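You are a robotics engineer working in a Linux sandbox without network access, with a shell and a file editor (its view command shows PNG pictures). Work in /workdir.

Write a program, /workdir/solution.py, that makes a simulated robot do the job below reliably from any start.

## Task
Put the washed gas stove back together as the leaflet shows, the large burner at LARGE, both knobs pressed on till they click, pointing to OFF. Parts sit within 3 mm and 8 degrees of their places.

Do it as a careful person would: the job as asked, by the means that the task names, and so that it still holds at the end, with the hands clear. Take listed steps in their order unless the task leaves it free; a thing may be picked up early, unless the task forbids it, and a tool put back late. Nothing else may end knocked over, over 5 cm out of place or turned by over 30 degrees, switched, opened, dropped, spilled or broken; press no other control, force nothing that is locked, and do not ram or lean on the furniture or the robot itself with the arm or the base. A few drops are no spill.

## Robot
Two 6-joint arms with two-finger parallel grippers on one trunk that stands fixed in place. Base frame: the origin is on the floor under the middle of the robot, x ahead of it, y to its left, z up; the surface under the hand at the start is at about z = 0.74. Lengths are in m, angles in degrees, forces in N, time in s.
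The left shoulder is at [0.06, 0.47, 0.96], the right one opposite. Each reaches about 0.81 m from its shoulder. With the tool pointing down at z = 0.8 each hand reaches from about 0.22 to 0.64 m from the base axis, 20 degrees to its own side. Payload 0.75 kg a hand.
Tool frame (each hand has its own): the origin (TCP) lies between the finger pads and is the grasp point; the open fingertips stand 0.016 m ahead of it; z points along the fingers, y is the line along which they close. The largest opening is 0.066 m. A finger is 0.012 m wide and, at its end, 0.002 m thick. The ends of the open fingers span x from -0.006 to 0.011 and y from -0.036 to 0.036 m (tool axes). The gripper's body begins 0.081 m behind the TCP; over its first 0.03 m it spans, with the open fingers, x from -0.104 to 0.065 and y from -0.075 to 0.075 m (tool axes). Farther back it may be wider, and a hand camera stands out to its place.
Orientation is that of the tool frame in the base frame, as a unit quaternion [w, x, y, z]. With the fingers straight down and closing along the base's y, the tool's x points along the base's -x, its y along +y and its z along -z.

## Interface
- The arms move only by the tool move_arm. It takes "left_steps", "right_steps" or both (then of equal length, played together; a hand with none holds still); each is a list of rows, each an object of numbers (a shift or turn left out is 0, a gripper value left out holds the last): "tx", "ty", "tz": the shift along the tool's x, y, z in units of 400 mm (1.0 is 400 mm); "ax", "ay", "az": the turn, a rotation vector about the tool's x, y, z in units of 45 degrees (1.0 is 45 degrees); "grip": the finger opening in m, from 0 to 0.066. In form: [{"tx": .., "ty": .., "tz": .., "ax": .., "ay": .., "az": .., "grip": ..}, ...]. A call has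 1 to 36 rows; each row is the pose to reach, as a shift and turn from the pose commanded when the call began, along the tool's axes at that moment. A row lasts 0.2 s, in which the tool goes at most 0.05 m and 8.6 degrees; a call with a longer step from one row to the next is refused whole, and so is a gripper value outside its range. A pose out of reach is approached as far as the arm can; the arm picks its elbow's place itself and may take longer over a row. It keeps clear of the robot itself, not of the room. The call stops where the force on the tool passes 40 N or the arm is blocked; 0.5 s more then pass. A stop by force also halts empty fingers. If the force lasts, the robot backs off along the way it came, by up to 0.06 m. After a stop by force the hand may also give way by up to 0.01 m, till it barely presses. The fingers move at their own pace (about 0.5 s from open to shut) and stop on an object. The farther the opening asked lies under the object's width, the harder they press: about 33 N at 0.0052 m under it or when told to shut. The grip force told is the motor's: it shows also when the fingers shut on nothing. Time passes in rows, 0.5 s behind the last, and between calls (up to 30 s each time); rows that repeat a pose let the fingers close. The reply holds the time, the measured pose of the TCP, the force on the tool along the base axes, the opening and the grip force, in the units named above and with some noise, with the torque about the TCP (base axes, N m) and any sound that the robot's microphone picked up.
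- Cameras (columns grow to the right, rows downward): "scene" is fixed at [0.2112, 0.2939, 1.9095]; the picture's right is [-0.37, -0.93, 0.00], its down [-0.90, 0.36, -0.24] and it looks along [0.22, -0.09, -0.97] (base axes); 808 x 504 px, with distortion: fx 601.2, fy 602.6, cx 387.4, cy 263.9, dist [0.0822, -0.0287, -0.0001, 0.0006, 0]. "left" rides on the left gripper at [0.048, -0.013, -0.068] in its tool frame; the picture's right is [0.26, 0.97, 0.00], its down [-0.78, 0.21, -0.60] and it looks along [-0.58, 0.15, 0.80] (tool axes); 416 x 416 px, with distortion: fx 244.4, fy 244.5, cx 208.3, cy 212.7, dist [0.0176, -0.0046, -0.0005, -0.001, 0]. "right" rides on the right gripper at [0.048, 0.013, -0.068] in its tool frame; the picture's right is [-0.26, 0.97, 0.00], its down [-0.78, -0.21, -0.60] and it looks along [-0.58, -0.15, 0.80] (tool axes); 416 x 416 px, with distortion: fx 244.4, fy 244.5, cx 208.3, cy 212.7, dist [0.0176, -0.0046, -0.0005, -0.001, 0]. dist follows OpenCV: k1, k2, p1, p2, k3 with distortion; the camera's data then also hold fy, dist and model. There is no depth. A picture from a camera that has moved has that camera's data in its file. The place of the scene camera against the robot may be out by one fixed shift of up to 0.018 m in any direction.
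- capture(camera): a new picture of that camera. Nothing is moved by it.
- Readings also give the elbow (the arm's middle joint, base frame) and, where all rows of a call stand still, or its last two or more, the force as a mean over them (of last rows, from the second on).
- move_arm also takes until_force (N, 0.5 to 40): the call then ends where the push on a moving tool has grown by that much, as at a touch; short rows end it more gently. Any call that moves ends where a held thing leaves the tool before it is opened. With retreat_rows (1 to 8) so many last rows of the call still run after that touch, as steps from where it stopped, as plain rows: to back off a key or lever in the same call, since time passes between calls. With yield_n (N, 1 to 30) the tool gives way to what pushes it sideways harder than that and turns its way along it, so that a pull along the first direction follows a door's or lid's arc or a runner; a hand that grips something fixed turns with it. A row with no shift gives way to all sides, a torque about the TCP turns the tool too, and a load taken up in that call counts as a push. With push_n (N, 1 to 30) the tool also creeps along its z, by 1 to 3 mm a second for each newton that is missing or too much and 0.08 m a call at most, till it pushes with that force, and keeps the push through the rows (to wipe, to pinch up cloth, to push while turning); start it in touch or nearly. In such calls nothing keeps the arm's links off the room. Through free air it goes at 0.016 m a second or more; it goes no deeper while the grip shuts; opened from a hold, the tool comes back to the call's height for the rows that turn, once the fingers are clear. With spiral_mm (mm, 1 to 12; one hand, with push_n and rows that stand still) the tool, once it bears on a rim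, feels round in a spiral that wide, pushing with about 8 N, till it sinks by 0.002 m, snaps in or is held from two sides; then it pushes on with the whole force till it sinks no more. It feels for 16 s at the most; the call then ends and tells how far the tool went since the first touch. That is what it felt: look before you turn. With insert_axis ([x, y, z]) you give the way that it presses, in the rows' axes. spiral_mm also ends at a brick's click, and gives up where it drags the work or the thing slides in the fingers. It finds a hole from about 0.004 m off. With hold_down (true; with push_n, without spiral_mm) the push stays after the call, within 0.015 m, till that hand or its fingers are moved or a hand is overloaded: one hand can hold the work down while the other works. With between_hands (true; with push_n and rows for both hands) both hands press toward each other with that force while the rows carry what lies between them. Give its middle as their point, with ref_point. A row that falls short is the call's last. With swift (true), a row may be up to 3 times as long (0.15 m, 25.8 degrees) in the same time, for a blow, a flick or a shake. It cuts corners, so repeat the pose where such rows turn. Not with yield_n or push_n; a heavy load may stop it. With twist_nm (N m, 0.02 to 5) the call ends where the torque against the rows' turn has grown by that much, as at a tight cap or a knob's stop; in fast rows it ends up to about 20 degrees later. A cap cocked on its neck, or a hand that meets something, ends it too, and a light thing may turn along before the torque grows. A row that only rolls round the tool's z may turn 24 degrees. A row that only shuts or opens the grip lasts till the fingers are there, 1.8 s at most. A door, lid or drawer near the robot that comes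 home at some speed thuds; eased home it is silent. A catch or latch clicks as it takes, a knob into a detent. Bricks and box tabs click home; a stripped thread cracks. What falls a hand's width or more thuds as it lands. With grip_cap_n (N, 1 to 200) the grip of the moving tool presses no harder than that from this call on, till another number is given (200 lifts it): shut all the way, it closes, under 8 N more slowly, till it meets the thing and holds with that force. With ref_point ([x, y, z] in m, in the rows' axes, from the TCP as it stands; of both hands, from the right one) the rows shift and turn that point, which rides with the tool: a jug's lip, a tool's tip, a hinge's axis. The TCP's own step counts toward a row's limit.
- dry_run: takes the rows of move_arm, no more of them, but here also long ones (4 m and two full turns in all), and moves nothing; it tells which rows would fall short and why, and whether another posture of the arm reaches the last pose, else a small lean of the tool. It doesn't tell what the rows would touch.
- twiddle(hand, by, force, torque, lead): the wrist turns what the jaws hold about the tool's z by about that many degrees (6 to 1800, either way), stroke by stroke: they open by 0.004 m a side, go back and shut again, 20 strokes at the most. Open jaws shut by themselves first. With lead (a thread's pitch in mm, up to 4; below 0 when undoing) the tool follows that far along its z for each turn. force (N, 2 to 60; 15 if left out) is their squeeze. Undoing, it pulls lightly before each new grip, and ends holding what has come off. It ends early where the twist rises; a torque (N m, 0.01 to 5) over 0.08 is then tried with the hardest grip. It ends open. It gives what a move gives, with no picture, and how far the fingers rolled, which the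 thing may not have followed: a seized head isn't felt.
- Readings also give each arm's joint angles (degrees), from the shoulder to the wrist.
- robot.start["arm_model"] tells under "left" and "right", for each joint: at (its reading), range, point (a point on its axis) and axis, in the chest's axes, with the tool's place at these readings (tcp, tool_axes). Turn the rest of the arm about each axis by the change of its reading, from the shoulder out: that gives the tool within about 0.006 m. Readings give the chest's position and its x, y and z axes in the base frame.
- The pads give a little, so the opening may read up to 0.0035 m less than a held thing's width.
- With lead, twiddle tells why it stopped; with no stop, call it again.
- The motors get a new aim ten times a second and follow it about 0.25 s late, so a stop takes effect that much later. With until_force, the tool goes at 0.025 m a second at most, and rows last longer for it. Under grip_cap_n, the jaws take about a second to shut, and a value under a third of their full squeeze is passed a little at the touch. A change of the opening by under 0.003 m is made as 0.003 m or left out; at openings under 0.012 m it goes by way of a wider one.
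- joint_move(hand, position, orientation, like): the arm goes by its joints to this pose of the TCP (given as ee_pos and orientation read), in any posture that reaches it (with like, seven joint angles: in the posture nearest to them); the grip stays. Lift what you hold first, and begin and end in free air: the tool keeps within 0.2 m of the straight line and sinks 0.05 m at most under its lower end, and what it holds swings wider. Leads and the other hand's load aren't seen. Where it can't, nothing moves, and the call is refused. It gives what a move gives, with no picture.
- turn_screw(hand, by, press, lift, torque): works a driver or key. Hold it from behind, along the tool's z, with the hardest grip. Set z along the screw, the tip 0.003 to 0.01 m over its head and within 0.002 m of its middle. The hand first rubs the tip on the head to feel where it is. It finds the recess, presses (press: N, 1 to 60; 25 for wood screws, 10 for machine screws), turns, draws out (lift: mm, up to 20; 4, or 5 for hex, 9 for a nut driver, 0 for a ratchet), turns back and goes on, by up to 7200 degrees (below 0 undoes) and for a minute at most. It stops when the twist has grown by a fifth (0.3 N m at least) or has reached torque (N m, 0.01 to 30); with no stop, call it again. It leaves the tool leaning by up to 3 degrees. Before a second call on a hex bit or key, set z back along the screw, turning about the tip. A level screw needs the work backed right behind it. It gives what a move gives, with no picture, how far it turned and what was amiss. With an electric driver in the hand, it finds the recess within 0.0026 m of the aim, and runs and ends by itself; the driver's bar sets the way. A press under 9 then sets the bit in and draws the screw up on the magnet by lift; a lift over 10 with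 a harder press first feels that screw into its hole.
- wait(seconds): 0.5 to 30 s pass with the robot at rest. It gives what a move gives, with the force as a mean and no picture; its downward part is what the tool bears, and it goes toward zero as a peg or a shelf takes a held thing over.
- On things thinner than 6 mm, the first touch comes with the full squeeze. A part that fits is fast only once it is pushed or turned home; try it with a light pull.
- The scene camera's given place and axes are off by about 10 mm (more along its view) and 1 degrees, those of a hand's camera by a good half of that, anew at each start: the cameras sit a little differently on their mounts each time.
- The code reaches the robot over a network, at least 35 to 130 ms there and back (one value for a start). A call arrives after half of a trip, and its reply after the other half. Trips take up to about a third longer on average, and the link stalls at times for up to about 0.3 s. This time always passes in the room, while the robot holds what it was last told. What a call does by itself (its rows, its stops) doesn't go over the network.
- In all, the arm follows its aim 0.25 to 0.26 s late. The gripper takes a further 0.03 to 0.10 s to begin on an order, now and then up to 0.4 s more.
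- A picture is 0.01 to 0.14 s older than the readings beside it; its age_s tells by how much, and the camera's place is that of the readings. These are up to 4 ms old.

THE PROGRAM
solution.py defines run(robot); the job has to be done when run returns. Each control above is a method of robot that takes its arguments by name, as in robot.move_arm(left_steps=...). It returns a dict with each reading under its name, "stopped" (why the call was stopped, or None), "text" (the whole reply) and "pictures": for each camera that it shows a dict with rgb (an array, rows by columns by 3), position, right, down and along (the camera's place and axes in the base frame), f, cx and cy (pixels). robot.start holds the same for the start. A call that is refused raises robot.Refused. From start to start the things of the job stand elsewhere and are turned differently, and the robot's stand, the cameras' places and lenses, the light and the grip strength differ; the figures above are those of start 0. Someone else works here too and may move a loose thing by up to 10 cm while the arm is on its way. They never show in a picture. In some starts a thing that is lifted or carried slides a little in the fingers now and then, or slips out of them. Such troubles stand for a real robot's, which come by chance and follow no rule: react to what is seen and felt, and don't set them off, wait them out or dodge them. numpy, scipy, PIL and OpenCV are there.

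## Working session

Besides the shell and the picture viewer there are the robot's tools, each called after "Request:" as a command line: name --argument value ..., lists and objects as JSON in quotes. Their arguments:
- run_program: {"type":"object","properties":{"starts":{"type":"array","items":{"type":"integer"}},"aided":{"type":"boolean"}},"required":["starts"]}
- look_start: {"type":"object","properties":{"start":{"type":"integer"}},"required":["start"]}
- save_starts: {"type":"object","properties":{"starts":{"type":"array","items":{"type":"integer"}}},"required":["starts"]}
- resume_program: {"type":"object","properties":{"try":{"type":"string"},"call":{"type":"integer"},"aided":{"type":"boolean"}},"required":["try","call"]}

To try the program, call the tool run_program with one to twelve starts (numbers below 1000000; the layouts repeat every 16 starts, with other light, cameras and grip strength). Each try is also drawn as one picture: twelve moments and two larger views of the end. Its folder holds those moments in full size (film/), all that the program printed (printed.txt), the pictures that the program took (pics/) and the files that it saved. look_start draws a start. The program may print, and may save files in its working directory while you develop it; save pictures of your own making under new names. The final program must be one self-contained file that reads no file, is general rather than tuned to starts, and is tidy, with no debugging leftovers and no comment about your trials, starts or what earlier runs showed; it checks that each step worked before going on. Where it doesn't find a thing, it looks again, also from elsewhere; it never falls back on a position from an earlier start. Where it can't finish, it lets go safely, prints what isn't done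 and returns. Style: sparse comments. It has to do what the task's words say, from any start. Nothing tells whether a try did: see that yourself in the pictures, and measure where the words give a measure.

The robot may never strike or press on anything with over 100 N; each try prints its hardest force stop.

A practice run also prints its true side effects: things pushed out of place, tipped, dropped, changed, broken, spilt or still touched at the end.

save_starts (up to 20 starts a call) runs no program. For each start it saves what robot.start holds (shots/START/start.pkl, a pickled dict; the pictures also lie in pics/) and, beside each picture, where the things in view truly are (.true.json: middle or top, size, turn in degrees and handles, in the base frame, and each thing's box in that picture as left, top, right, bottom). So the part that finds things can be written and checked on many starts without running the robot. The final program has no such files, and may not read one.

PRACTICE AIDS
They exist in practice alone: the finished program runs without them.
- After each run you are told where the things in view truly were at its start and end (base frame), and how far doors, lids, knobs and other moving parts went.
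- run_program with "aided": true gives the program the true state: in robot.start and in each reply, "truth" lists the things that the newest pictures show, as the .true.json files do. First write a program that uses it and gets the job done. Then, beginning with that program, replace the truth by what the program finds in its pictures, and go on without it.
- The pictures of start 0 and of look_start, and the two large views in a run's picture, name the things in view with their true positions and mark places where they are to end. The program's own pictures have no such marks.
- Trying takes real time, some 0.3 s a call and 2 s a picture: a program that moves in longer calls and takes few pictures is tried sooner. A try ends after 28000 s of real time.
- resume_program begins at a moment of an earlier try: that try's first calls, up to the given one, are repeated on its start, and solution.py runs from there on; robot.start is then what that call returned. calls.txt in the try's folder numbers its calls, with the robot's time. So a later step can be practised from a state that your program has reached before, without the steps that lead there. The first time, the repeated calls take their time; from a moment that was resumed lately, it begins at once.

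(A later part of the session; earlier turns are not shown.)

View /workdir/tmp/a.png

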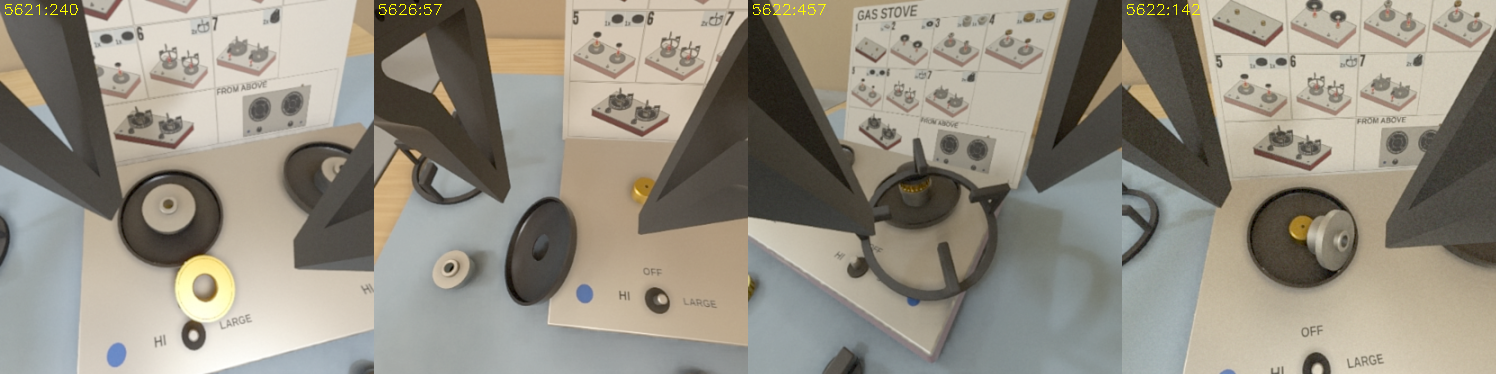

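```bash
cd /workdir; wc -l src/*.py; cat src/c_arm.py
```

```text
  338 src/a_geom.py
  378 src/b_vision.py
  263 src/c_arm.py
  185 src/d_plan.py
  554 src/e_job.py
 1718 total
# ---------------------------------------------------------------- arms

UPPER, FORE, HAND = np.hypot(0.3, 0.05955), 0.3, 0.2
BEND = np.arctan2(0.05955, 0.3) / DEG
WRIST_TO_TOOL = ry(-90) @ pointing(0, 0)
RANGE = np.array([(-110, 110), (-60, 68.5), (24, 150), (-110, 110), (14, 120), (-168, 168)])
# For each joint, the least turn that it follows, and how far it gives for each N m, in degrees.
STICKY = np.array([0.2, 0.35, 0.35, 0, 0, 0.7])
SOFTNESS = np.array([0.2, 0.21, 0.6, 1.0, 0.7, 1.0])
PAD = np.array([2.5, 0, 11]) * MM


def frames(q):
    """Origin and axes of the shoulder, elbow, wrist and tool, from the shoulder."""
    waist = rz(q[0])
    elbow = waist @ ry(q[1] + BEND)[:, 2] * UPPER
    forearm = waist @ ry(q[1] + q[2] - 90) @ rx(q[3])
    wrist = elbow + forearm[:, 0] * FORE
    tool = forearm @ ry(q[4]) @ rx(q[5]) @ WRIST_TO_TOOL
    return pose(waist), pose(forearm, elbow), pose(forearm, wrist), pose(tool, wrist + tool[:, 2] * HAND)


def strains(q, heading):
    """For each joint, the terms by which it stops off its command: fixed, weight, friction, and local."""
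    waist, elbow, wrist, tool = frames(q)
    pitch = waist[:3, 1]
    levers = [(0 * UP, UP), (3.4 * elbow[:3, 3] + 0.9 * wrist[:3, 3], pitch), ((tool - elbow)[:3, 3], pitch),
              (tool[:3, 2], wrist[:3, 0]), (tool[:3, 2], wrist[:3, 1]), (tool[:3, 0], tool[:3, 2])]
    load = np.array([np.cross(UP, lever) @ axis for lever, axis in levers])
    return np.c_[np.ones(6), load, -heading * (1 + 0.55 * np.abs(load) * (np.arange(6) == 1)), np.ones(6)]


def hand_points(side, opening):
    """Points on the outside of a hand, in its tool frame: fingers first."""
    w = opening / MM / 2
    fingers = [(x, s * (w + 2 + 19.6 * f), 16 - 46 * f) for s in (1, -1) for f in (0, 0.25, 0.5, 0.8, 1.2, 1.7)
               for x in (-2.2 - 16 * f, 7.8 + 9.4 * f)]
    camera = grid((46, 64), (-15 * side - 9, -15 * side + 9), (-86, -70))
    body = grid((-28, 28), (-75, -38, 0, 38, 75), (-81, -111))
    back = np.vstack([grid((-104,), (-21, 21), (-96, -125)), grid((-35, 35), (-35, 35), (-150, -200, -235))])
    return np.vstack([fingers, camera, body, back]) * MM


class Arm:
    """One arm. Poses are true ones, as far as the joint offsets have been calibrated."""

    def __init__(self, robot, name):
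        self.robot, self.name, self.side = robot, name, 1 if name == "left" else -1
        self.shoulder = np.array([0.06, 0.47 * self.side, 0.96])
        self.offsets, self.hold, self.clicked = np.zeros(6), None, False
        # The weights of strains() in degrees, learnt on the way, and their covariance.
        self.give = np.array([(0, 0, 0.3, 0), (0.29, 0.9, 0.44, 0), (0.25, 0.77, 0.42, 0),
                              (0.1, -0.1, 0.05, 0), (0, 0.15, 0.1, 0), (-0.05, -1.1, 0.25, 0)])
        self.doubt = np.array([np.diag([0.01, 0.02, f, 0]) for f in (0.015, 0.01, 0.015, 0.005, 0.005, 0.01)])
        self.take(robot.start)
        self.command = self.read
        self.mount = inv(self.read) @ Picture(robot.start["pictures"][name]).T

    def forward(self, q):
        return shift(*self.shoulder) @ frames(q)[3]

    def inverse(self, T):
        w = T[:3, 3] - HAND * T[:3, 2] - self.shoulder
        d = min(np.linalg.norm(w), UPPER + FORE - 1e-6)
        bend = np.arccos((d * d - UPPER ** 2 - FORE ** 2) / (2 * UPPER * FORE))
        rise = np.arctan2(np.hypot(w[0], w[1]), w[2]) - np.arctan2(FORE * np.sin(bend), UPPER + FORE * np.cos(bend))
        q = np.array([np.arctan2(w[1], w[0]), rise, bend]) / DEG + [0, -BEND, BEND]
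        W = (rz(q[0]) @ ry(q[1] + q[2] - 90)).T @ T[:3, :3] @ WRIST_TO_TOOL.T
        wrist = np.arctan2(W[1, 0], -W[2, 0]), np.arccos(np.clip(W[0, 0], -1, 1)), np.arctan2(W[0, 1], W[0, 2])
        return np.r_[q, np.array(wrist) / DEG]

    def slack(self, T):
        """Degrees that the joint nearest to its limit has to spare."""
        q = self.inverse(T) - self.offsets
        return min((q - RANGE[:, 0]).min(), (RANGE[:, 1] - q).min())

    def take(self, reply):
        w, *xyz = reply[self.name + "_orientation"]
        self.read = pose(Rotation.from_quat([*xyz, w]).as_matrix(), reply[self.name + "_ee_pos"])
        self.opening = reply[self.name + "_gripper_width"]
        self.force = np.array(reply[self.name + "_contact_force"])
        self.clicked |= any(sound in str(reply.get("heard")) for sound in ("snap", "click"))
        self.reply = reply

    @property
    def q(self):
        return self.inverse(self.read) + self.offsets

    @property
    def pose(self):
        return self.forward(self.q)

    @property
    def holding(self):
        kind = self.hold and self.hold.part.kind
        return kind and max(kind.width - 4.5 * MM if kind is kind.proper else 0, 0.8 * MM) < self.opening < kind.width + 3 * MM

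    def look(self):
        """A new picture and where its camera stands."""
        return Picture(self.robot.capture(camera=self.name)["pictures"][self.name]), self.pose @ self.mount

    def fingers(self):
        return finger_model(self.opening), inv(self.mount)

    def call(self, control, **arguments):
        try:
            self.take(getattr(self.robot, control)(**arguments))
        except self.robot.Refused as refusal:
            raise Miss("the %s arm refused a move: %s" % (self.name, refusal))

    def send(self, commands, grip=None):
        """Plays commanded poses, with rows put in where a step would be too long."""
        rows, last = [], self.command
        for T in commands:
            step = inv(last) @ T
            n = int(max(np.linalg.norm(step[:3, 3]) / 0.047, np.linalg.norm(rotvec(step[:3, :3])) / (8.2 * DEG))) + 1
            rows += [between(last, T, (k + 1) / n) for k in range(n)]
            last = T
        while rows:
            part, rows, steps = rows[:36], rows[36:], []
            for T in part:
                D = inv(self.command) @ T
                values = np.r_[D[:3, 3] / 0.4, rotvec(D[:3, :3]) / (45 * DEG)]
                steps.append(dict(zip(("tx", "ty", "tz", "ax", "ay", "az"), map(float, values))))
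                if grip is not None:
                    steps[-1]["grip"] = float(grip)
            self.call("move_arm", **{self.name + "_steps": steps})
            self.command = part[-1]
            if self.reply["stopped"] or "out of reach" in self.reply["text"]:
                self.command = self.read
                raise Miss("the %s arm was stopped: %s" % (self.name, self.reply["stopped"] or "out of reach"))

    def aim(self, q, heading=0):
        """The command under which the joints stop at q when they come the way of `heading`."""
        reading = np.clip(q - self.offsets, *(RANGE + [-8, 8]).T)
        return self.forward(reading - (strains(q, heading) * self.give).sum(1))

    def jump(self, T):
        """Goes to T by the robot's own joint move, which also fixes the commanded pose."""
        T = self.aim(self.inverse(T))
        *xyz, w = map(float, Rotation.from_matrix(T[:3, :3]).as_quat())
        self.call("joint_move", hand=self.name, position=[float(v) for v in T[:3, 3]], orientation=[w, *xyz])
        self.command = T

    def learn(self, q, heading, run):
        """Kalman update from where the joints stopped short of q, after turning one way by `run`."""
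        error, terms = self.q - q, strains(q, heading)
        for j in np.flatnonzero((np.abs(run) >= 1.4 * STICKY) & (np.abs(error) < 1.5)):
            h, P = terms[j], self.doubt[j]
            gain = P @ h / (h @ P @ h + (0.08, 0.13, 0.18, 0.2, 0.22, 0.2)[j] ** 2)
            self.give[j] += gain * error[j]
            self.doubt[j] = P - np.outer(gain, h @ P)

    def follow(self, path, grip=None, touching=False):
        """Runs through joint angles, each joint led by its friction, and relaxes at the end."""
        rows, last, run = [], self.q, np.zeros(6)
        kept = np.exp(-np.abs(path[-1] - last).max() / 40)
        self.give[:, 3] *= kept
        self.doubt[:, 3] *= kept
        self.doubt[:, :, 3] *= kept
        self.doubt[:, 3, 3] += (1 - kept ** 2) * np.array([0.06, 0.12, 0.18, 0.2, 0.2, 0.12]) ** 2 + 0.0005
        for q in path:
            heading = np.clip((q - last) * len(path) / 0.03, -1, 1)
            run = (run * (run * heading > 0) + q - last) * (np.abs(heading) == 1)
            rows.append(self.aim(q, heading))
            last = q
        self.send(rows + [rows[-1]] * 2 + [self.aim(last)], grip)
        if not touching:
            self.learn(last, heading, run)

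    def line(self, A, B, step):
        n = int(max(np.linalg.norm((B - A)[:3, 3]) / step, np.linalg.norm(rotvec(A[:3, :3].T @ B[:3, :3])) / DEG / 4)) + 1
        return [self.inverse(between(A, B, (k + 1) / n)) for k in range(n)]

    def points(self):
        """The outside of the hand and of what it holds."""
        points = hand_points(self.side, 0.066)
        if self.hold:
            a = np.arange(0, 2 * np.pi, np.pi / 6)
            rim = np.c_[np.cos(a), np.sin(a), 0 * a] * self.hold.part.kind.radius
            points = np.vstack([points, apply(self.hold.T, rim)])
        return points

    def carrying(self, T):
        """The tool's pose with the held part at T. Where reach is short, the part keeps some of its lean."""
        for share in (1, 0.5, 0):
            tool = T @ inv(pose(between(self.hold.nominal, self.hold.T, share)[:3, :3], self.hold.T[:3, 3]))
            if self.slack(tool) > -4:
                break
        return tool

    def raised(self, T, floor):
        return shift(z=max(0.0, floor - apply(T, self.points())[:, 2].min())) @ T

    def travel(self, T, floor, grip=None):
        """Rises, crosses to T with everything above the height `floor`, and sinks to T."""
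        start, points = self.pose, self.points()
        A, B = self.raised(start, floor), self.raised(T, floor)
        path = self.line(start, A, 0.012) if A[2, 3] > start[2, 3] + 2 * MM else []
        qa, qb = self.inverse(A), self.inverse(B)
        n = int(max(np.abs(qb - qa).max() / 4.5, np.linalg.norm((B - A)[:3, 3]) / 0.022)) + 2
        for f in np.arange(1, n + 1) / n:
            q = qa + (qb - qa) * f * f * (3 - 2 * f)
            X = apply(self.forward(q), points)
            lowest = X[X[:, 2].argmin()]
            q[1] -= max(0.0, floor - lowest[2]) / np.linalg.norm((lowest - self.shoulder)[:2]) / DEG
            path.append(q)
        self.follow(path + (self.line(B, T, 0.012) if B[2, 3] > T[2, 3] + 0.1 * MM else []), grip)

    def rise(self, height):
        self.steer(shift(z=height) @ self.pose, PAD, tries=1, touching=True)

    def joints_for(self, T, point):
        """Joint angles that bring `point` of the tool to its place in T; tiny turns of sticky joints are left out."""
        now, q, goal = self.q, self.inverse(T), apply(T, point)
        free = np.abs(q - now) >= STICKY
        free[1] |= abs(goal - apply(self.pose, point))[2] > 1.8 * MM
        q = np.where(free, q, now)

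        def misfit(q):
            here = self.forward(q)
            return np.r_[apply(here, point) - goal, rotvec(here[:3, :3] @ T[:3, :3].T)] / spread(0.2, 0.2, 1, 0.7, 0.7, 0.7)

        for _ in range(2):
            r = misfit(q)
            J = np.stack([misfit(q + 0.01 * e) - r for e in np.eye(6)[free]], 1) * 100
            q[free] -= np.linalg.solve(J.T @ J + 0.1 * np.eye(free.sum()), J.T @ r)
        return q

    def steer(self, T, point, within=1.2 * MM, tries=2, touching=False):
        """Goes a short way, and again until the readings put `point` within reach of its place."""
        for attempt in range(tries):
            off = apply(self.pose, point) - apply(T, point)
            if attempt and np.hypot(*off[:2]) < within and abs(off[2]) < max(1.5 * within, 1.4 * MM):
                return
            start, q = self.q, self.joints_for(T, point)
            path = self.line(self.pose, self.forward(q), 0.006)
            for k, row in enumerate(path):
                row[[0, 3, 5]] = (start + (q - start) * (k + 1) / len(path))[[0, 3, 5]]
            self.follow(path, touching=touching)

    def feel(self, T, point, radius, turns=4):
        """Goes a short way while the wrist leads the fingertips round a widening spiral."""
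        start, q, f = self.q, self.joints_for(T, point), np.linspace(0, 1, 8 * turns + 1)[1:]
        path = start + np.outer(f, q - start)
        swing = np.minimum(np.minimum(1.3 * f, 8 * (1 - f)), 1) * radius / HAND / DEG * np.exp(2j * np.pi * turns * f)
        path[:, 3] += swing.real / np.sin(q[4] * DEG)
        path[:, 4] += swing.imag
        self.follow(path, touching=True)

    def push(self, force):
        """Loads the joints where they stand, so that the pads press with about this force."""
        q = self.q
        tip = apply(self.forward(q), PAD)
        torque = np.array([apply(self.forward(q + 0.01 * e), PAD) - tip for e in np.eye(6)]) @ force / (0.01 * DEG)
        self.send([self.aim(q + SOFTNESS * torque, np.clip(torque, -1, 1))] * 3)

    def relax(self):
        self.follow([self.q], touching=True)

    def grip(self, opening):
        self.send([self.command] * 3, opening)
```

```bash
cd /workdir; cat src/a_geom.py; cat src/d_plan.py
```

```text
"""Puts a two-burner gas stove back together in the order of its leaflet.

Every part is found and followed by fitting the outline of a simple solid model to
the pictures. The arms calibrate themselves on the stove first; each part is then
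steered onto its seat by the hand camera and checked after it has been let go.
"""
from collections import namedtuple

import cv2
import numpy as np
from scipy.optimize import least_squares
from scipy.spatial.transform import Rotation

MM = 1e-3
DEG = np.pi / 180
BOARD_Z = 0.746
DECK = 0.0553
UP = np.array([0, 0, 1.0])


class Miss(Exception):
    """A step did not work and has to be tried afresh."""


# ---------------------------------------------------------------- poses

def rx(a):
    c, s = np.cos(a * DEG), np.sin(a * DEG)
    return np.array([[1, 0, 0], [0, c, -s], [0, s, c]])


def ry(a):
    c, s = np.cos(a * DEG), np.sin(a * DEG)
    return np.array([[c, 0, s], [0, 1, 0], [-s, 0, c]])


def rz(a):
    c, s = np.cos(a * DEG), np.sin(a * DEG)
    return np.array([[c, -s, 0], [s, c, 0], [0, 0, 1]])


def rotvec(R):
    return Rotation.from_matrix(R).as_rotvec()


def pose(R=None, p=(0, 0, 0)):
    T = np.eye(4)
    if R is not None:
        T[:3, :3] = R
    T[:3, 3] = p
    return T


def shift(x=0.0, y=0.0, z=0.0):
    return pose(None, (x, y, z))


def inv(T):
    return pose(T[:3, :3].T, -T[:3, :3].T @ T[:3, 3])


def apply(T, X):
    return np.asarray(X, float) @ T[:3, :3].T + T[:3, 3]


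def nudge(x):
    return pose(cv2.Rodrigues(np.asarray(x[3:6], float))[0], x[:3])


def twist(T):
    return np.r_[T[:3, 3], rotvec(T[:3, :3])]


def between(A, B, f):
    turn = cv2.Rodrigues(rotvec(A[:3, :3].T @ B[:3, :3]) * f)[0]
    return pose(A[:3, :3] @ turn, A[:3, 3] + f * (B[:3, 3] - A[:3, 3]))


def yaw_of(T):
    return np.arctan2(T[1, 0] - T[0, 1], T[0, 0] + T[1, 1]) / DEG


def lean_of(T):
    return np.arccos(np.clip(T[2, 2], -1, 1)) / DEG


def level(T):
    return pose(rz(yaw_of(T)), T[:3, 3])


def wrap(a, period=360):
    return (a + period / 2) % period - period / 2


def pointing(azimuth, tilt):
    """Tool axes for fingers that lean `tilt` degrees from straight down toward `azimuth`."""
    return rz(azimuth) @ ry(-tilt) @ np.diag([-1.0, 1.0, -1.0])


def spread(*sigmas):
    """Prior of a pose from three shifts in mm and three turns in degrees."""
    return np.array(sigmas, float) * [MM, MM, MM, DEG, DEG, DEG]


def grid(*axes):
    return np.stack(np.meshgrid(*axes), -1).reshape(-1, len(axes))


# ---------------------------------------------------------------- solids (given in mm)

# How each material looks: brightness, red against blue, red against green.
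ANY, BLACK, BRASS, STEEL, ALU, BOARD, BLUE, RED, WHITE, GLOSS = range(10)
LOOK = np.array([[1.15, 0.15, 0.1], [0.3, 0.12, 0.1], [0.9, 0.85, 0.4], [1.2, 0.28, 0.2],
                 [1.15, 0.2, 0.12], [1.15, -0.08, -0.1], [0.85, -0.65, -0.35],
                 [0.4, 0.6, 0.9], [1.6, 0.15, 0.1], [0.7, 0.25, 0.15]])


class Tube:
    def __init__(self, material, r, z0, z1, bore=0.0, at=(0, 0)):
        self.material = material
        self.r, self.z0, self.z1, self.bore = r * MM, z0 * MM, z1 * MM, bore * MM
        self.centre = np.array([*at, 0.0]) * MM
        n = int(np.clip(4.5 * r, 32, 220))
        a = np.arange(n) * 2 * np.pi / n
        out, along = np.c_[np.cos(a), np.sin(a), 0 * a], np.c_[-np.sin(a), np.cos(a), 0 * a]
        self.flat = bool(z1 - z0 < 0.3)
        rims = [(r, z) for r in (self.r, self.bore) if r for z in (self.z0, self.z1)[self.flat:]]
        self.points = np.vstack([out * r + [0, 0, z] for r, z in rims]) + self.centre
        self.steps = np.vstack([along * r * 2 * np.pi / n for r, _ in rims])

    def hit(self, eye, d):
        o = eye - self.centre
        a = d[:, 0] ** 2 + d[:, 1] ** 2 + 1e-12
        b, c = (o[0] * d[:, 0] + o[1] * d[:, 1]) / a, (o[0] ** 2 + o[1] ** 2) / a
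        dz = np.where(np.abs(d[:, 2]) < 1e-9, 1e-9, d[:, 2])
        ta, tb = (self.z0 - o[2]) / dz, (self.z1 - o[2]) / dz
        half = np.sqrt(np.maximum(b * b - c + self.r ** 2 / a, 0))
        t0, t1 = np.maximum(np.minimum(ta, tb), -b - half), np.minimum(np.maximum(ta, tb), -b + half)
        if self.bore:
            half = np.sqrt(np.maximum(b * b - c + self.bore ** 2 / a, 0))
            t0 = np.where(np.abs(t0 + b) < half, half - b, t0)
        return np.where((t0 < t1) & (t0 > 0), t0, np.inf)

    def edges(self, eye):
        o = eye - self.centre
        far = np.hypot(o[0], o[1])
        if self.flat or far < self.r * 1.05:
            return self.points, self.steps
        n = max(2, int((self.z1 - self.z0) / (1.2 * MM)))
        z = np.tile(self.z0 + (np.arange(n) + 0.5) / n * (self.z1 - self.z0), 2)
        a = np.repeat(np.arctan2(o[1], o[0]) + np.array([-1, 1]) * np.arccos(self.r / far), n)
        sides = np.c_[self.r * np.cos(a), self.r * np.sin(a), z] + self.centre
        up = np.tile([0, 0, (self.z1 - self.z0) / n], (2 * n, 1))
        return np.vstack([self.points, sides]), np.vstack([self.steps, up])


class GlossyWall(Tube):
    """A wall that mirrors the ground at grazing angles, so that its foot shows only from the side."""

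    def edges(self, eye):
        foot = slice(len(self.points) // 4)
        P, steps = self.points[foot], self.steps[foot]
        facing = ((eye - P)[:, :2] * P[:, :2]).sum(1) > 0.3 * self.r * np.linalg.norm(eye - P, axis=1)
        return P[facing], steps[facing]


class Box:
    """A box, or a frustum where `top` gives other x and y bounds for its upper face.

    A backdrop is seen a little farther away than it is, so that it never hides what stands on it.
    """

    def __init__(self, material, lo, hi, marks, yaw=0, top=None, backdrop=False):
        self.material, self.recess = material, 0.025 * backdrop
        x0, y0, x1, y1 = top or (lo[0], lo[1], hi[0], hi[1])
        V = [(x, y, lo[2]) for y in (lo[1], hi[1]) for x in (lo[0], hi[0])]
        V = np.array(V + [(x, y, hi[2]) for y in (y0, y1) for x in (x0, x1)]) @ rz(yaw).T * MM
        a, b, c = V[np.array([(0, 2, 4), (1, 3, 5), (0, 1, 4), (2, 3, 6), (0, 1, 2), (4, 5, 6)]).T]
        N = np.cross(b - a, c - a)
        self.normals = N * (np.sign((N * (a - V.mean(0))).sum(1)) / np.linalg.norm(N, axis=1))[:, None]
        self.offsets = (self.normals * a).sum(1)
        runs = [(V[i], (V[i | bit] - V[i]) / n, k) for bit, n in zip((1, 2, 4), marks)
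                for i in range(8) if not i & bit for k in range(n)]
        self.points = np.array([v + (k + 0.5) * e for v, e, k in runs]).reshape(-1, 3)
        self.steps = np.array([e for _, e, _ in runs]).reshape(-1, 3)

    def hit(self, eye, d):
        k = d @ self.normals.T
        t = (self.offsets - self.normals @ eye) / np.where(np.abs(k) < 1e-9, 1e-9, k)
        t0, t1 = np.where(k <= -1e-9, t, -np.inf).max(1), np.where(k > -1e-9, t, np.inf).min(1)
        return np.where((t0 < t1) & (t0 > 0), t0 + self.recess, np.inf)

    def edges(self, eye):
        return self.points, self.steps


class Turned:
    """Another solid, moved to the pose T."""

    def __init__(self, solid, T):
        self.solid, self.T, self.material, self.points = solid, T, solid.material, apply(T, solid.points)

    def hit(self, eye, d):
        return self.solid.hit(apply(inv(self.T), eye), d @ self.T[:3, :3])

    def edges(self, eye):
        P, steps = self.solid.edges(apply(inv(self.T), eye))
        return apply(self.T, P), steps @ self.T[:3, :3].T


def finger_model(opening):
    w, body = opening / MM / 2, []
    for s in (1, -1):
        for z0, z1, marks in ((-30, 16, (8, 0, 40)), (-62, -30, (0, 0, 0))):
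            ends = []
            for z in (z0, z1):
                f = (16 - z) / 46
                y = sorted((s * (w + 0.1 + 4.35 * f), s * (w + 1.85 + 19.6 * f)))
                ends.append((-2.2 - 16 * f, y[0], 7.8 + 9.4 * f, y[1]))
            body.append(Box(BLACK, (*ends[0][:2], z0), (*ends[0][2:], z1), marks, top=ends[1]))
    return body


# The stove's frame: origin in the middle of its deck, x toward its back, y to its left.
JET_X, SPINDLE_X, BURNER_Y, DOT_Y = 28.5, -87.1, 100.0, 168.0
HALF_DEPTH, HALF_WIDTH = 115.4, 200.9
LEAFLET_X = 134.0
TABLE = [Box(BOARD, (-298, -438, -62), (362, 438, -DECK / MM), (0, 0, 0), backdrop=True),
         Box(WHITE, (LEAFLET_X, -205, -56), (LEAFLET_X + 2, 205, 210), (0, 0, 0), top=(345, -205, 347, 205))]


def stove_model(large):
    x, y = HALF_DEPTH, HALF_WIDTH
    body = [Box(STEEL, (-x, -y, -5.8), (x, y, 0), (40, 70, 0), backdrop=True),
            Box(RED, (3 - x, 3 - y, -45), (x - 3, y - 3, -5.8), (0, 0, 0), backdrop=True)]
    for s in (1, -1):
        body += [Tube(BRASS, 13.65, 0, 15.6, at=(JET_X, s * BURNER_Y)),
                 Tube(BRASS, 12.45, 15.6, 16.85, at=(JET_X, s * BURNER_Y)),
                 Tube(BLACK, 10.85, 0, 2.9, at=(SPINDLE_X, s * BURNER_Y)),
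                 Tube(STEEL, 3.85, 2.9, 15.5, at=(SPINDLE_X, s * BURNER_Y)),
                 Tube(BLUE, 7.95 if s == large else 5.95, 0, 0.1, at=(SPINDLE_X, s * DOT_Y))]
    return body


class Kind:
    """A sort of part, in mm.

    period: turn in degrees after which it looks the same (0: round); grips: place of the
    fingertips, azimuth and sideways lean of the hand in the part's frame; width: thickness
    between the pads; seat: height of its foot over the deck when fitted; entry: how far over
    that it meets what guides it; farther: how much too far off its shading makes it seem there.
    """

    def __init__(self, name, body, radius, height, period, grips, width, seat, entry, farther):
        self.name, self.body, self.period = name, body, period
        self.radius, self.height, self.width = radius * MM, height * MM, width * MM
        self.grips = [(np.array(p) * MM, azimuth, lean) for p, azimuth, lean in grips]
        self.seat, self.entry, self.farther = seat * MM, entry * MM, farther * MM
        self.material = body[0].material
        self.opening = min(0.066, self.width + 0.018)
        self.outside = np.vstack([solid.points for solid in body] + [UP * self.height])
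        self.proper, self.anyhow, self.lie, self.falls, self.steady = self, self, np.eye(4), [], 0

    def foot(self, T):
        return apply(T, self.outside)[:, 2].min()

    def upright(self, T):
        """The level pose that has the part's middle where it is in T."""
        middle = UP * self.height / 2
        return pose(rz(yaw_of(T)), apply(T, middle) - middle)

    def grounded(self, T):
        """The level pose on the ground that a part touches while it leans as in T."""
        return shift(z=self.foot(T) - self.foot(self.upright(T))) @ self.upright(T)

    def lying(self, R, waist, step, short=0):
        """The part on the ground when turned by R, with a grip every `step` degrees, `short` of its middle."""
        T = pose(R) @ shift(z=-waist * MM)
        z, r = apply(T, self.outside)[:, 2] / MM, self.radius / MM
        T, period = shift(z=-z.min() * MM) @ T, 360 if abs(R[2, 2]) < 0.99 else self.period
        grips = [(rz(a) @ (-short, 0, max(1.5, -z.min() - 7)), a, 0) for a in range(0, period or 1, step)]
        shape = Kind(self.name, [Turned(solid, T) for solid in self.body], r, np.ptp(z), period, grips, 2 * r, 0, 0, 0)
        shape.proper, shape.lie = self, T
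        return shape

    def may_fall(self, waist, steady, leans):
        """Adds a shape for each lean at which the part can lie, and to each a twin that is gripped from any side.

        waist: height of its widest disc; steady: the greatest lean from which it drops back on its foot.
        """
        self.steady, self.falls = steady, [self.lying(ry(lean) @ rz(90), waist, 180) for lean in leans]
        for shape in [self] + self.falls:
            shape.anyhow = self.lying(shape.lie[:3, :3], waist, 30, 7) if shape.period else shape
        return self


# Radii of the circles that show on the underside of a burner base and of a cap.
BASE_MOUTH, CAP_STUB = 15.5, 9


def base_kind(size, r):
    body = [Tube(ALU, 19.6, 0, 17.4), Tube(ALU, r, 17.4, 23.9), Tube(ALU, 9.2, 23.9, 29.55, 5.85),
            Tube(BLACK, 5.85, 29.35, 29.45)]
    kind = Kind(size + " burner base", body, r, 29.6, 0, [((0, 0, 13.5), 0, 0)], 2 * r, 2.4, 14.3, 0.6)
    return kind.may_fall(20.6, 40, [180, np.arctan2(17.4, r - 19.6) / DEG])


def ring_kind(size, r):
    body = [Tube(BRASS, r, 0, 12.8, 11.1)]
    kind = Kind(size + " flame ring", body, r, 12.8, 0, [((0, 0, 3), 0, 0)], 2 * r, 26.4, 5.7, 0.95)
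    return kind.may_fall(6.4, 72, [180, 90])


def cap_kind(size, r):
    body = [Tube(BLACK, r, 6.7, 12.9), Tube(BLACK, CAP_STUB, 0, 6.7)]
    kind = Kind(size + " burner cap", body, r, 15.5, 0, [((0, 0, 5), 0, 0)], 2 * r, 32.7, 6.5, 1.2)
    return kind.may_fall(9.8, 72, [180])


# A pan hangs a little askew in the pinch on its rim; the hand leans so that it stays level.
PAN = Kind("drip pan", [GlossyWall(BLACK, 59.7, 3.2, 10.8, 56.7), Tube(GLOSS, 59.7, 10.8, 10.81, 56.7),
                        Tube(BLACK, 56.7, 0, 1.8, 15.25), Tube(GLOSS, 56.7, 1.8, 1.81, 15.25)], 59.7, 11.6, 0,
           [((0, 58.2, 1.5), 0, -6.5), ((0, -58.2, 1.5), 0, 6.5)], 2.5, 0, 16.7, 0.3)
SUPPORT = Kind("pan support", [Tube(BLACK, 69.1, 0, 7.2, 61.3)]
               + [Box(BLACK, (62.4, -3.7, 7.2), (68.4, 3.7, 46), (0, 0, 14), a) for a in range(0, 360, 90)]
               + [Box(BLACK, (34.7, -3.7, 46), (68.4, 3.7, 59.3), (14, 3, 6), a) for a in range(0, 360, 90)],
               69, 61, 90, [((-43, 0, 46), 0, 0)], 7.5, 0, 11.6, 0.4)
KNOB = Kind("knob", [Tube(BLACK, 18.6, 0, 5.9), Box(BLACK, (-16.9, -6.95, 5.9), (16.9, 6.95, 24.6), (20, 8, 10)),
                     Box(WHITE, (2.8, -1.7, 24.6), (16.7, 1.7, 24.8), (12, 3, 0))],
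            18.6, 24.8, 360, [((0, 0, 10), 0, 0), ((0, 0, 10), 180, 0)], 14, 2.2, 13.3, 1.2).may_fall(3, 55, [180, 122])
BASES = base_kind("large", 28.1), base_kind("small", 21.05)
RINGS = ring_kind("large", 27.2), ring_kind("small", 20)
CAPS = cap_kind("large", 29.1), cap_kind("small", 22)
# The leaflet's steps, each as (part for the large burner, part for the small one).
STEPS = [(PAN, PAN), BASES, RINGS, CAPS, (SUPPORT, SUPPORT), (KNOB, KNOB)]
KINDS = [PAN, *BASES, *RINGS, *CAPS, SUPPORT, KNOB]


# ---------------------------------------------------------------- the bench and the ways across it

TILTS = (0, 10, 18, 24, 30, 35, 40, 45, 50, 54, 57)
Leg = namedtuple("Leg", "cost part arm grip end")
NO_WAY = Leg(np.inf, None, None, None, None)


class Part:
    def __init__(self, kind, T):
        self.kind, self.T = kind, T
        # How far the part ended from where it was seen in the fingers, when last let go on its seat.
        self.bias = np.zeros(3)

    @property
    def on_stove(self):
        return self.T[2, 3] > BOARD_Z + DECK / 2


def grip_pose(grip, tilt):
    """The tool in the frame of the part that it holds."""
    tips, azimuth, lean = grip
    R = rx(lean) @ pointing(azimuth, tilt)
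    return pose(R, tips + UP * (5 * np.cos(tilt * DEG) + 7 * np.sin(tilt * DEG)) * MM - R @ PAD)


def cheapest(*legs):
    return min(legs, key=lambda leg: leg.cost)


class Bench:
    """Where the stove, the loose parts and the parts fitted on each side are."""

    def __init__(self, stove, large):
        self.stove, self.large, self.body = stove, large, stove_model(large)
        self.loose, self.fitted = [], {1: [], -1: []}

    def parts(self, skip=()):
        return [p for p in self.loose + self.fitted[1] + self.fitted[-1] if p not in skip]

    def lacking(self, kind):
        return sum(step.count(kind) for step in STEPS) - sum(p.kind is kind for p in self.parts())

    def due(self, side):
        """The kinds of part that come next on one side."""
        return (STEPS + [()])[len(self.fitted[side])]

    def scenery(self, view, skip=()):
        things = [(self.body, self.stove), (TABLE, self.stove)] + [(p.kind.body, p.T) for p in self.parts(skip)]
        return [(body, view @ T) for body, T in things]

    def seat(self, kind, side):
        x = SPINDLE_X if kind is KNOB else JET_X
        return self.stove @ pose(rz(45 if kind is SUPPORT else 0), (x * MM, side * BURNER_Y * MM, kind.seat))

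    def guide(self, kind, side):
        """The seat of a part, drawn toward the fitted part that guides it."""
        seat = self.seat(kind, side)
        for p in self.fitted[side]:
            if kind in RINGS and p.kind in BASES or kind in CAPS and p.kind in RINGS or (kind, p.kind) == (SUPPORT, PAN):
                seat[:2, 3] += 0.6 * (p.T - seat)[:2, 3]
        return seat

    def sits(self, part, side, within):
        kind, off = part.kind, inv(self.seat(part.kind, side)) @ part.T
        turned = abs(wrap(yaw_of(off), kind.period)) if kind.period else 0
        return np.linalg.norm(off[:2, 3]) < within and abs(off[2, 3]) < 2.6 * MM and max(lean_of(off), turned) < 5

    def ceiling(self, skip=()):
        """A height at which a hand clears everything on the bench."""
        return max([self.stove[2, 3] + 0.017] + [p.T[2, 3] + p.kind.height for p in self.parts(skip)]) + 0.022

    def room(self, X, skip=(), deck=True):
        """How near the points X come to anything but the board."""
        S = apply(inv(self.stove), X) / MM
        gaps = [np.maximum(X[:, 0] - 0.19, X[:, 2] - 0.84),
                np.maximum(0.78 * (LEAFLET_X - S[:, 0]) + 0.62 * (S[:, 2] + DECK / MM), np.abs(S[:, 1]) - 215) * MM]
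        if deck:
            gaps.append((np.abs(S) - [HALF_DEPTH + 8, HALF_WIDTH, 0] + np.minimum(S, 0) * [0, 0, 2]).max(1) * MM)
        for x, radius in ((JET_X, 14), (SPINDLE_X, 11)):
            gaps.append(np.maximum(np.hypot(S[:, 0] - x, np.abs(S[:, 1]) - BURNER_Y) - radius, S[:, 2] - 17) * MM)
        for p in self.parts(skip):
            d = X - p.T[:3, 3]
            gaps.append(np.maximum(np.hypot(d[:, 0], d[:, 1]) - p.kind.radius, d[:, 2] - p.kind.height))
        return min(g.min() for g in gaps)

    def stance(self, arm, part, T, grip):
        """The best of the equal ways to hold a part at T by `grip`: (cost, turn about its axis)."""
        kind, wrist, best = part.kind, apply(grip, [0, 0, -HAND]), (np.inf, 0)
        if np.linalg.norm(T[:2, 3] - arm.shoulder[:2]) - np.linalg.norm(wrist[:2]) > UPPER + FORE + 0.02:
            return best
        points = hand_points(arm.side, kind.opening)
        skip = [part] + [p for p in self.parts() if np.linalg.norm((p.T - T)[:2, 3]) < (0.06 if p.kind is PAN else 0.012)]
        on_stove = T[2, 3] > BOARD_Z + DECK / 2
        seated = on_stove and min(np.linalg.norm((self.seat(kind, s) - T)[:2, 3]) for s in (1, -1)) < 0.012
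        foot, lift = kind.foot(T), shift(z=max(0.03, self.ceiling([part]) - T[2, 3]))
        for turn in np.arange(0, 360, kind.period or 10):
            tool = T @ pose(rz(turn)) @ grip
            slack = arm.slack(tool)
            if slack > 0:
                slack = min(slack, arm.slack(lift @ tool))
            if slack > 0:
                X = apply(tool, points)
                room = min(X[24:, 2].min() - BOARD_Z - DECK * on_stove, self.room(X[24 * seated:], skip, not on_stove))
                if room > (3 if kind is kind.proper else 0.5) * MM and X[:24, 2].min() > foot - 1.5 * MM:
                    q = arm.inverse(tool)
                    cost = 12 / (slack + 3) + 0.01 / min(room, 0.03) + (q[3] / 90) ** 2 + (q[5] / 200) ** 2
                    best = min(best, (cost, turn))
        return best

    def holds(self, arms, part, T, tilts):
        """All ways to hold a part at T, best first."""
        legs = [Leg(self.stance(arm, part, T, grip)[0] + ((tilt - 18) / 25) ** 2, part, arm, grip, T)
                for arm in arms for tilt in tilts for grip in (grip_pose(g, tilt) for g in part.kind.grips)]
        return sorted((leg for leg in legs if leg.cost < np.inf), key=lambda leg: leg.cost)

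    def extend(self, holds, T):
        """The best of some holds if the part is to be held at T as well."""
        best = NO_WAY
        for leg in holds:
            if leg.cost < best.cost:
                best = cheapest(best, leg._replace(cost=leg.cost + self.stance(leg.arm, leg.part, T, leg.grip)[0]))
        return best

    def free_spots(self, part):
        """Poses in which a part can be put down on the board, each with a cost for being hemmed in."""
        r, period = part.kind.radius, part.kind.period
        step = 0.04 if part.kind is SUPPORT else max(0.015, 0.06 - r)
        for x, y in grid(np.arange(-0.29 + r, 0.1, step), np.arange(-0.43 + r, 0.43 - r, step)):
            T = self.stove @ shift(x, y, -DECK)
            gap = self.room(T[None, :3, 3], [part]) - r
            if gap > 0.008 and x < -HALF_DEPTH * MM or gap > 0.04:
                for turn in np.arange(0, period or 1, 30):
                    yield 0.015 / min(gap, 0.03), T @ pose(rz(turn))

    def plan(self, arms, part, goal):
        """The next leg of a part: to its goal, or to a place where it can be taken in a better way."""
        last = self.holds(arms, part, goal, TILTS[2:])
        best = self.extend(last, part.T)
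        if best.cost > 6 and last:
            first = self.holds(arms, part, part.T, TILTS)
            for cost, T in self.free_spots(part) if first else ():
                cost += self.extend(last[:4], T).cost
                if cost + 1 < best.cost:
                    leg = self.extend(first, T)
                    best = cheapest(best, leg._replace(cost=cost + leg.cost, end=T))
        return best

    def righting(self, arms, part):
        """A leg that turns a fallen part onto its foot, or as far as the hand can; it ends with a pose of the tool."""
        kind, best = part.kind.proper, NO_WAY
        spots = [(cost + np.linalg.norm((apply(inv(self.stove), T[:3, 3])[:2] + [0.18, 0]) / [0.04, 0.3]) ** 2, T)
                 for cost, T in self.free_spots(part)]
        spots.sort(key=lambda spot: spot[0])

        def release(leg, tilt):
            tool = pose(pointing(0, tilt)) @ shift(*-PAD)
            held = tool @ inv(leg.grip) @ part.kind.lie
            lean, foot = lean_of(held), kind.foot(held)
            drop = max(0.0, 8 * MM + foot - apply(tool, hand_points(leg.arm.side, 0.066))[:, 2].min())
            cost = (lean / 15) ** 2 + drop / (5 * MM) if lean < kind.steady else 30 + lean / 3 + drop / MM
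            return leg.cost + cost, shift(z=drop - foot) @ tool

        for leg in self.holds(arms, part, part.T, TILTS):
            effort, tool = min((release(leg, tilt) for tilt in range(-60, 46, 5)), key=lambda way: way[0])
            for cost, T in spots:
                if effort + cost < best.cost:
                    more, turn = self.stance(leg.arm, part, T, tool)
                    best = cheapest(best, leg._replace(cost=effort + cost + more, end=T @ pose(rz(turn)) @ tool))
        return best

    def make_room(self, arms, part, goal):
        """A leg that clears a place between the arms for a part that has to change hands."""
        best = NO_WAY
        for other in sorted(self.loose, key=lambda p: abs(p.T[1, 3] + 0.03)):
            if other is part or best.arm:
                continue
            self.loose.remove(other)
            then = self.plan(arms, part, goal)
            self.loose.append(other)
            first = self.holds(arms, other, other.T, TILTS)[:6] if then.arm else []
            for cost, T in self.free_spots(other) if first else ():
                if min(np.linalg.norm((T - U)[:2, 3]) for U in (then.end, part.T, other.T)) > 0.15:
                    leg = self.extend(first, T)
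                    best = cheapest(best, leg._replace(cost=cost + leg.cost, end=T))
        return best
```

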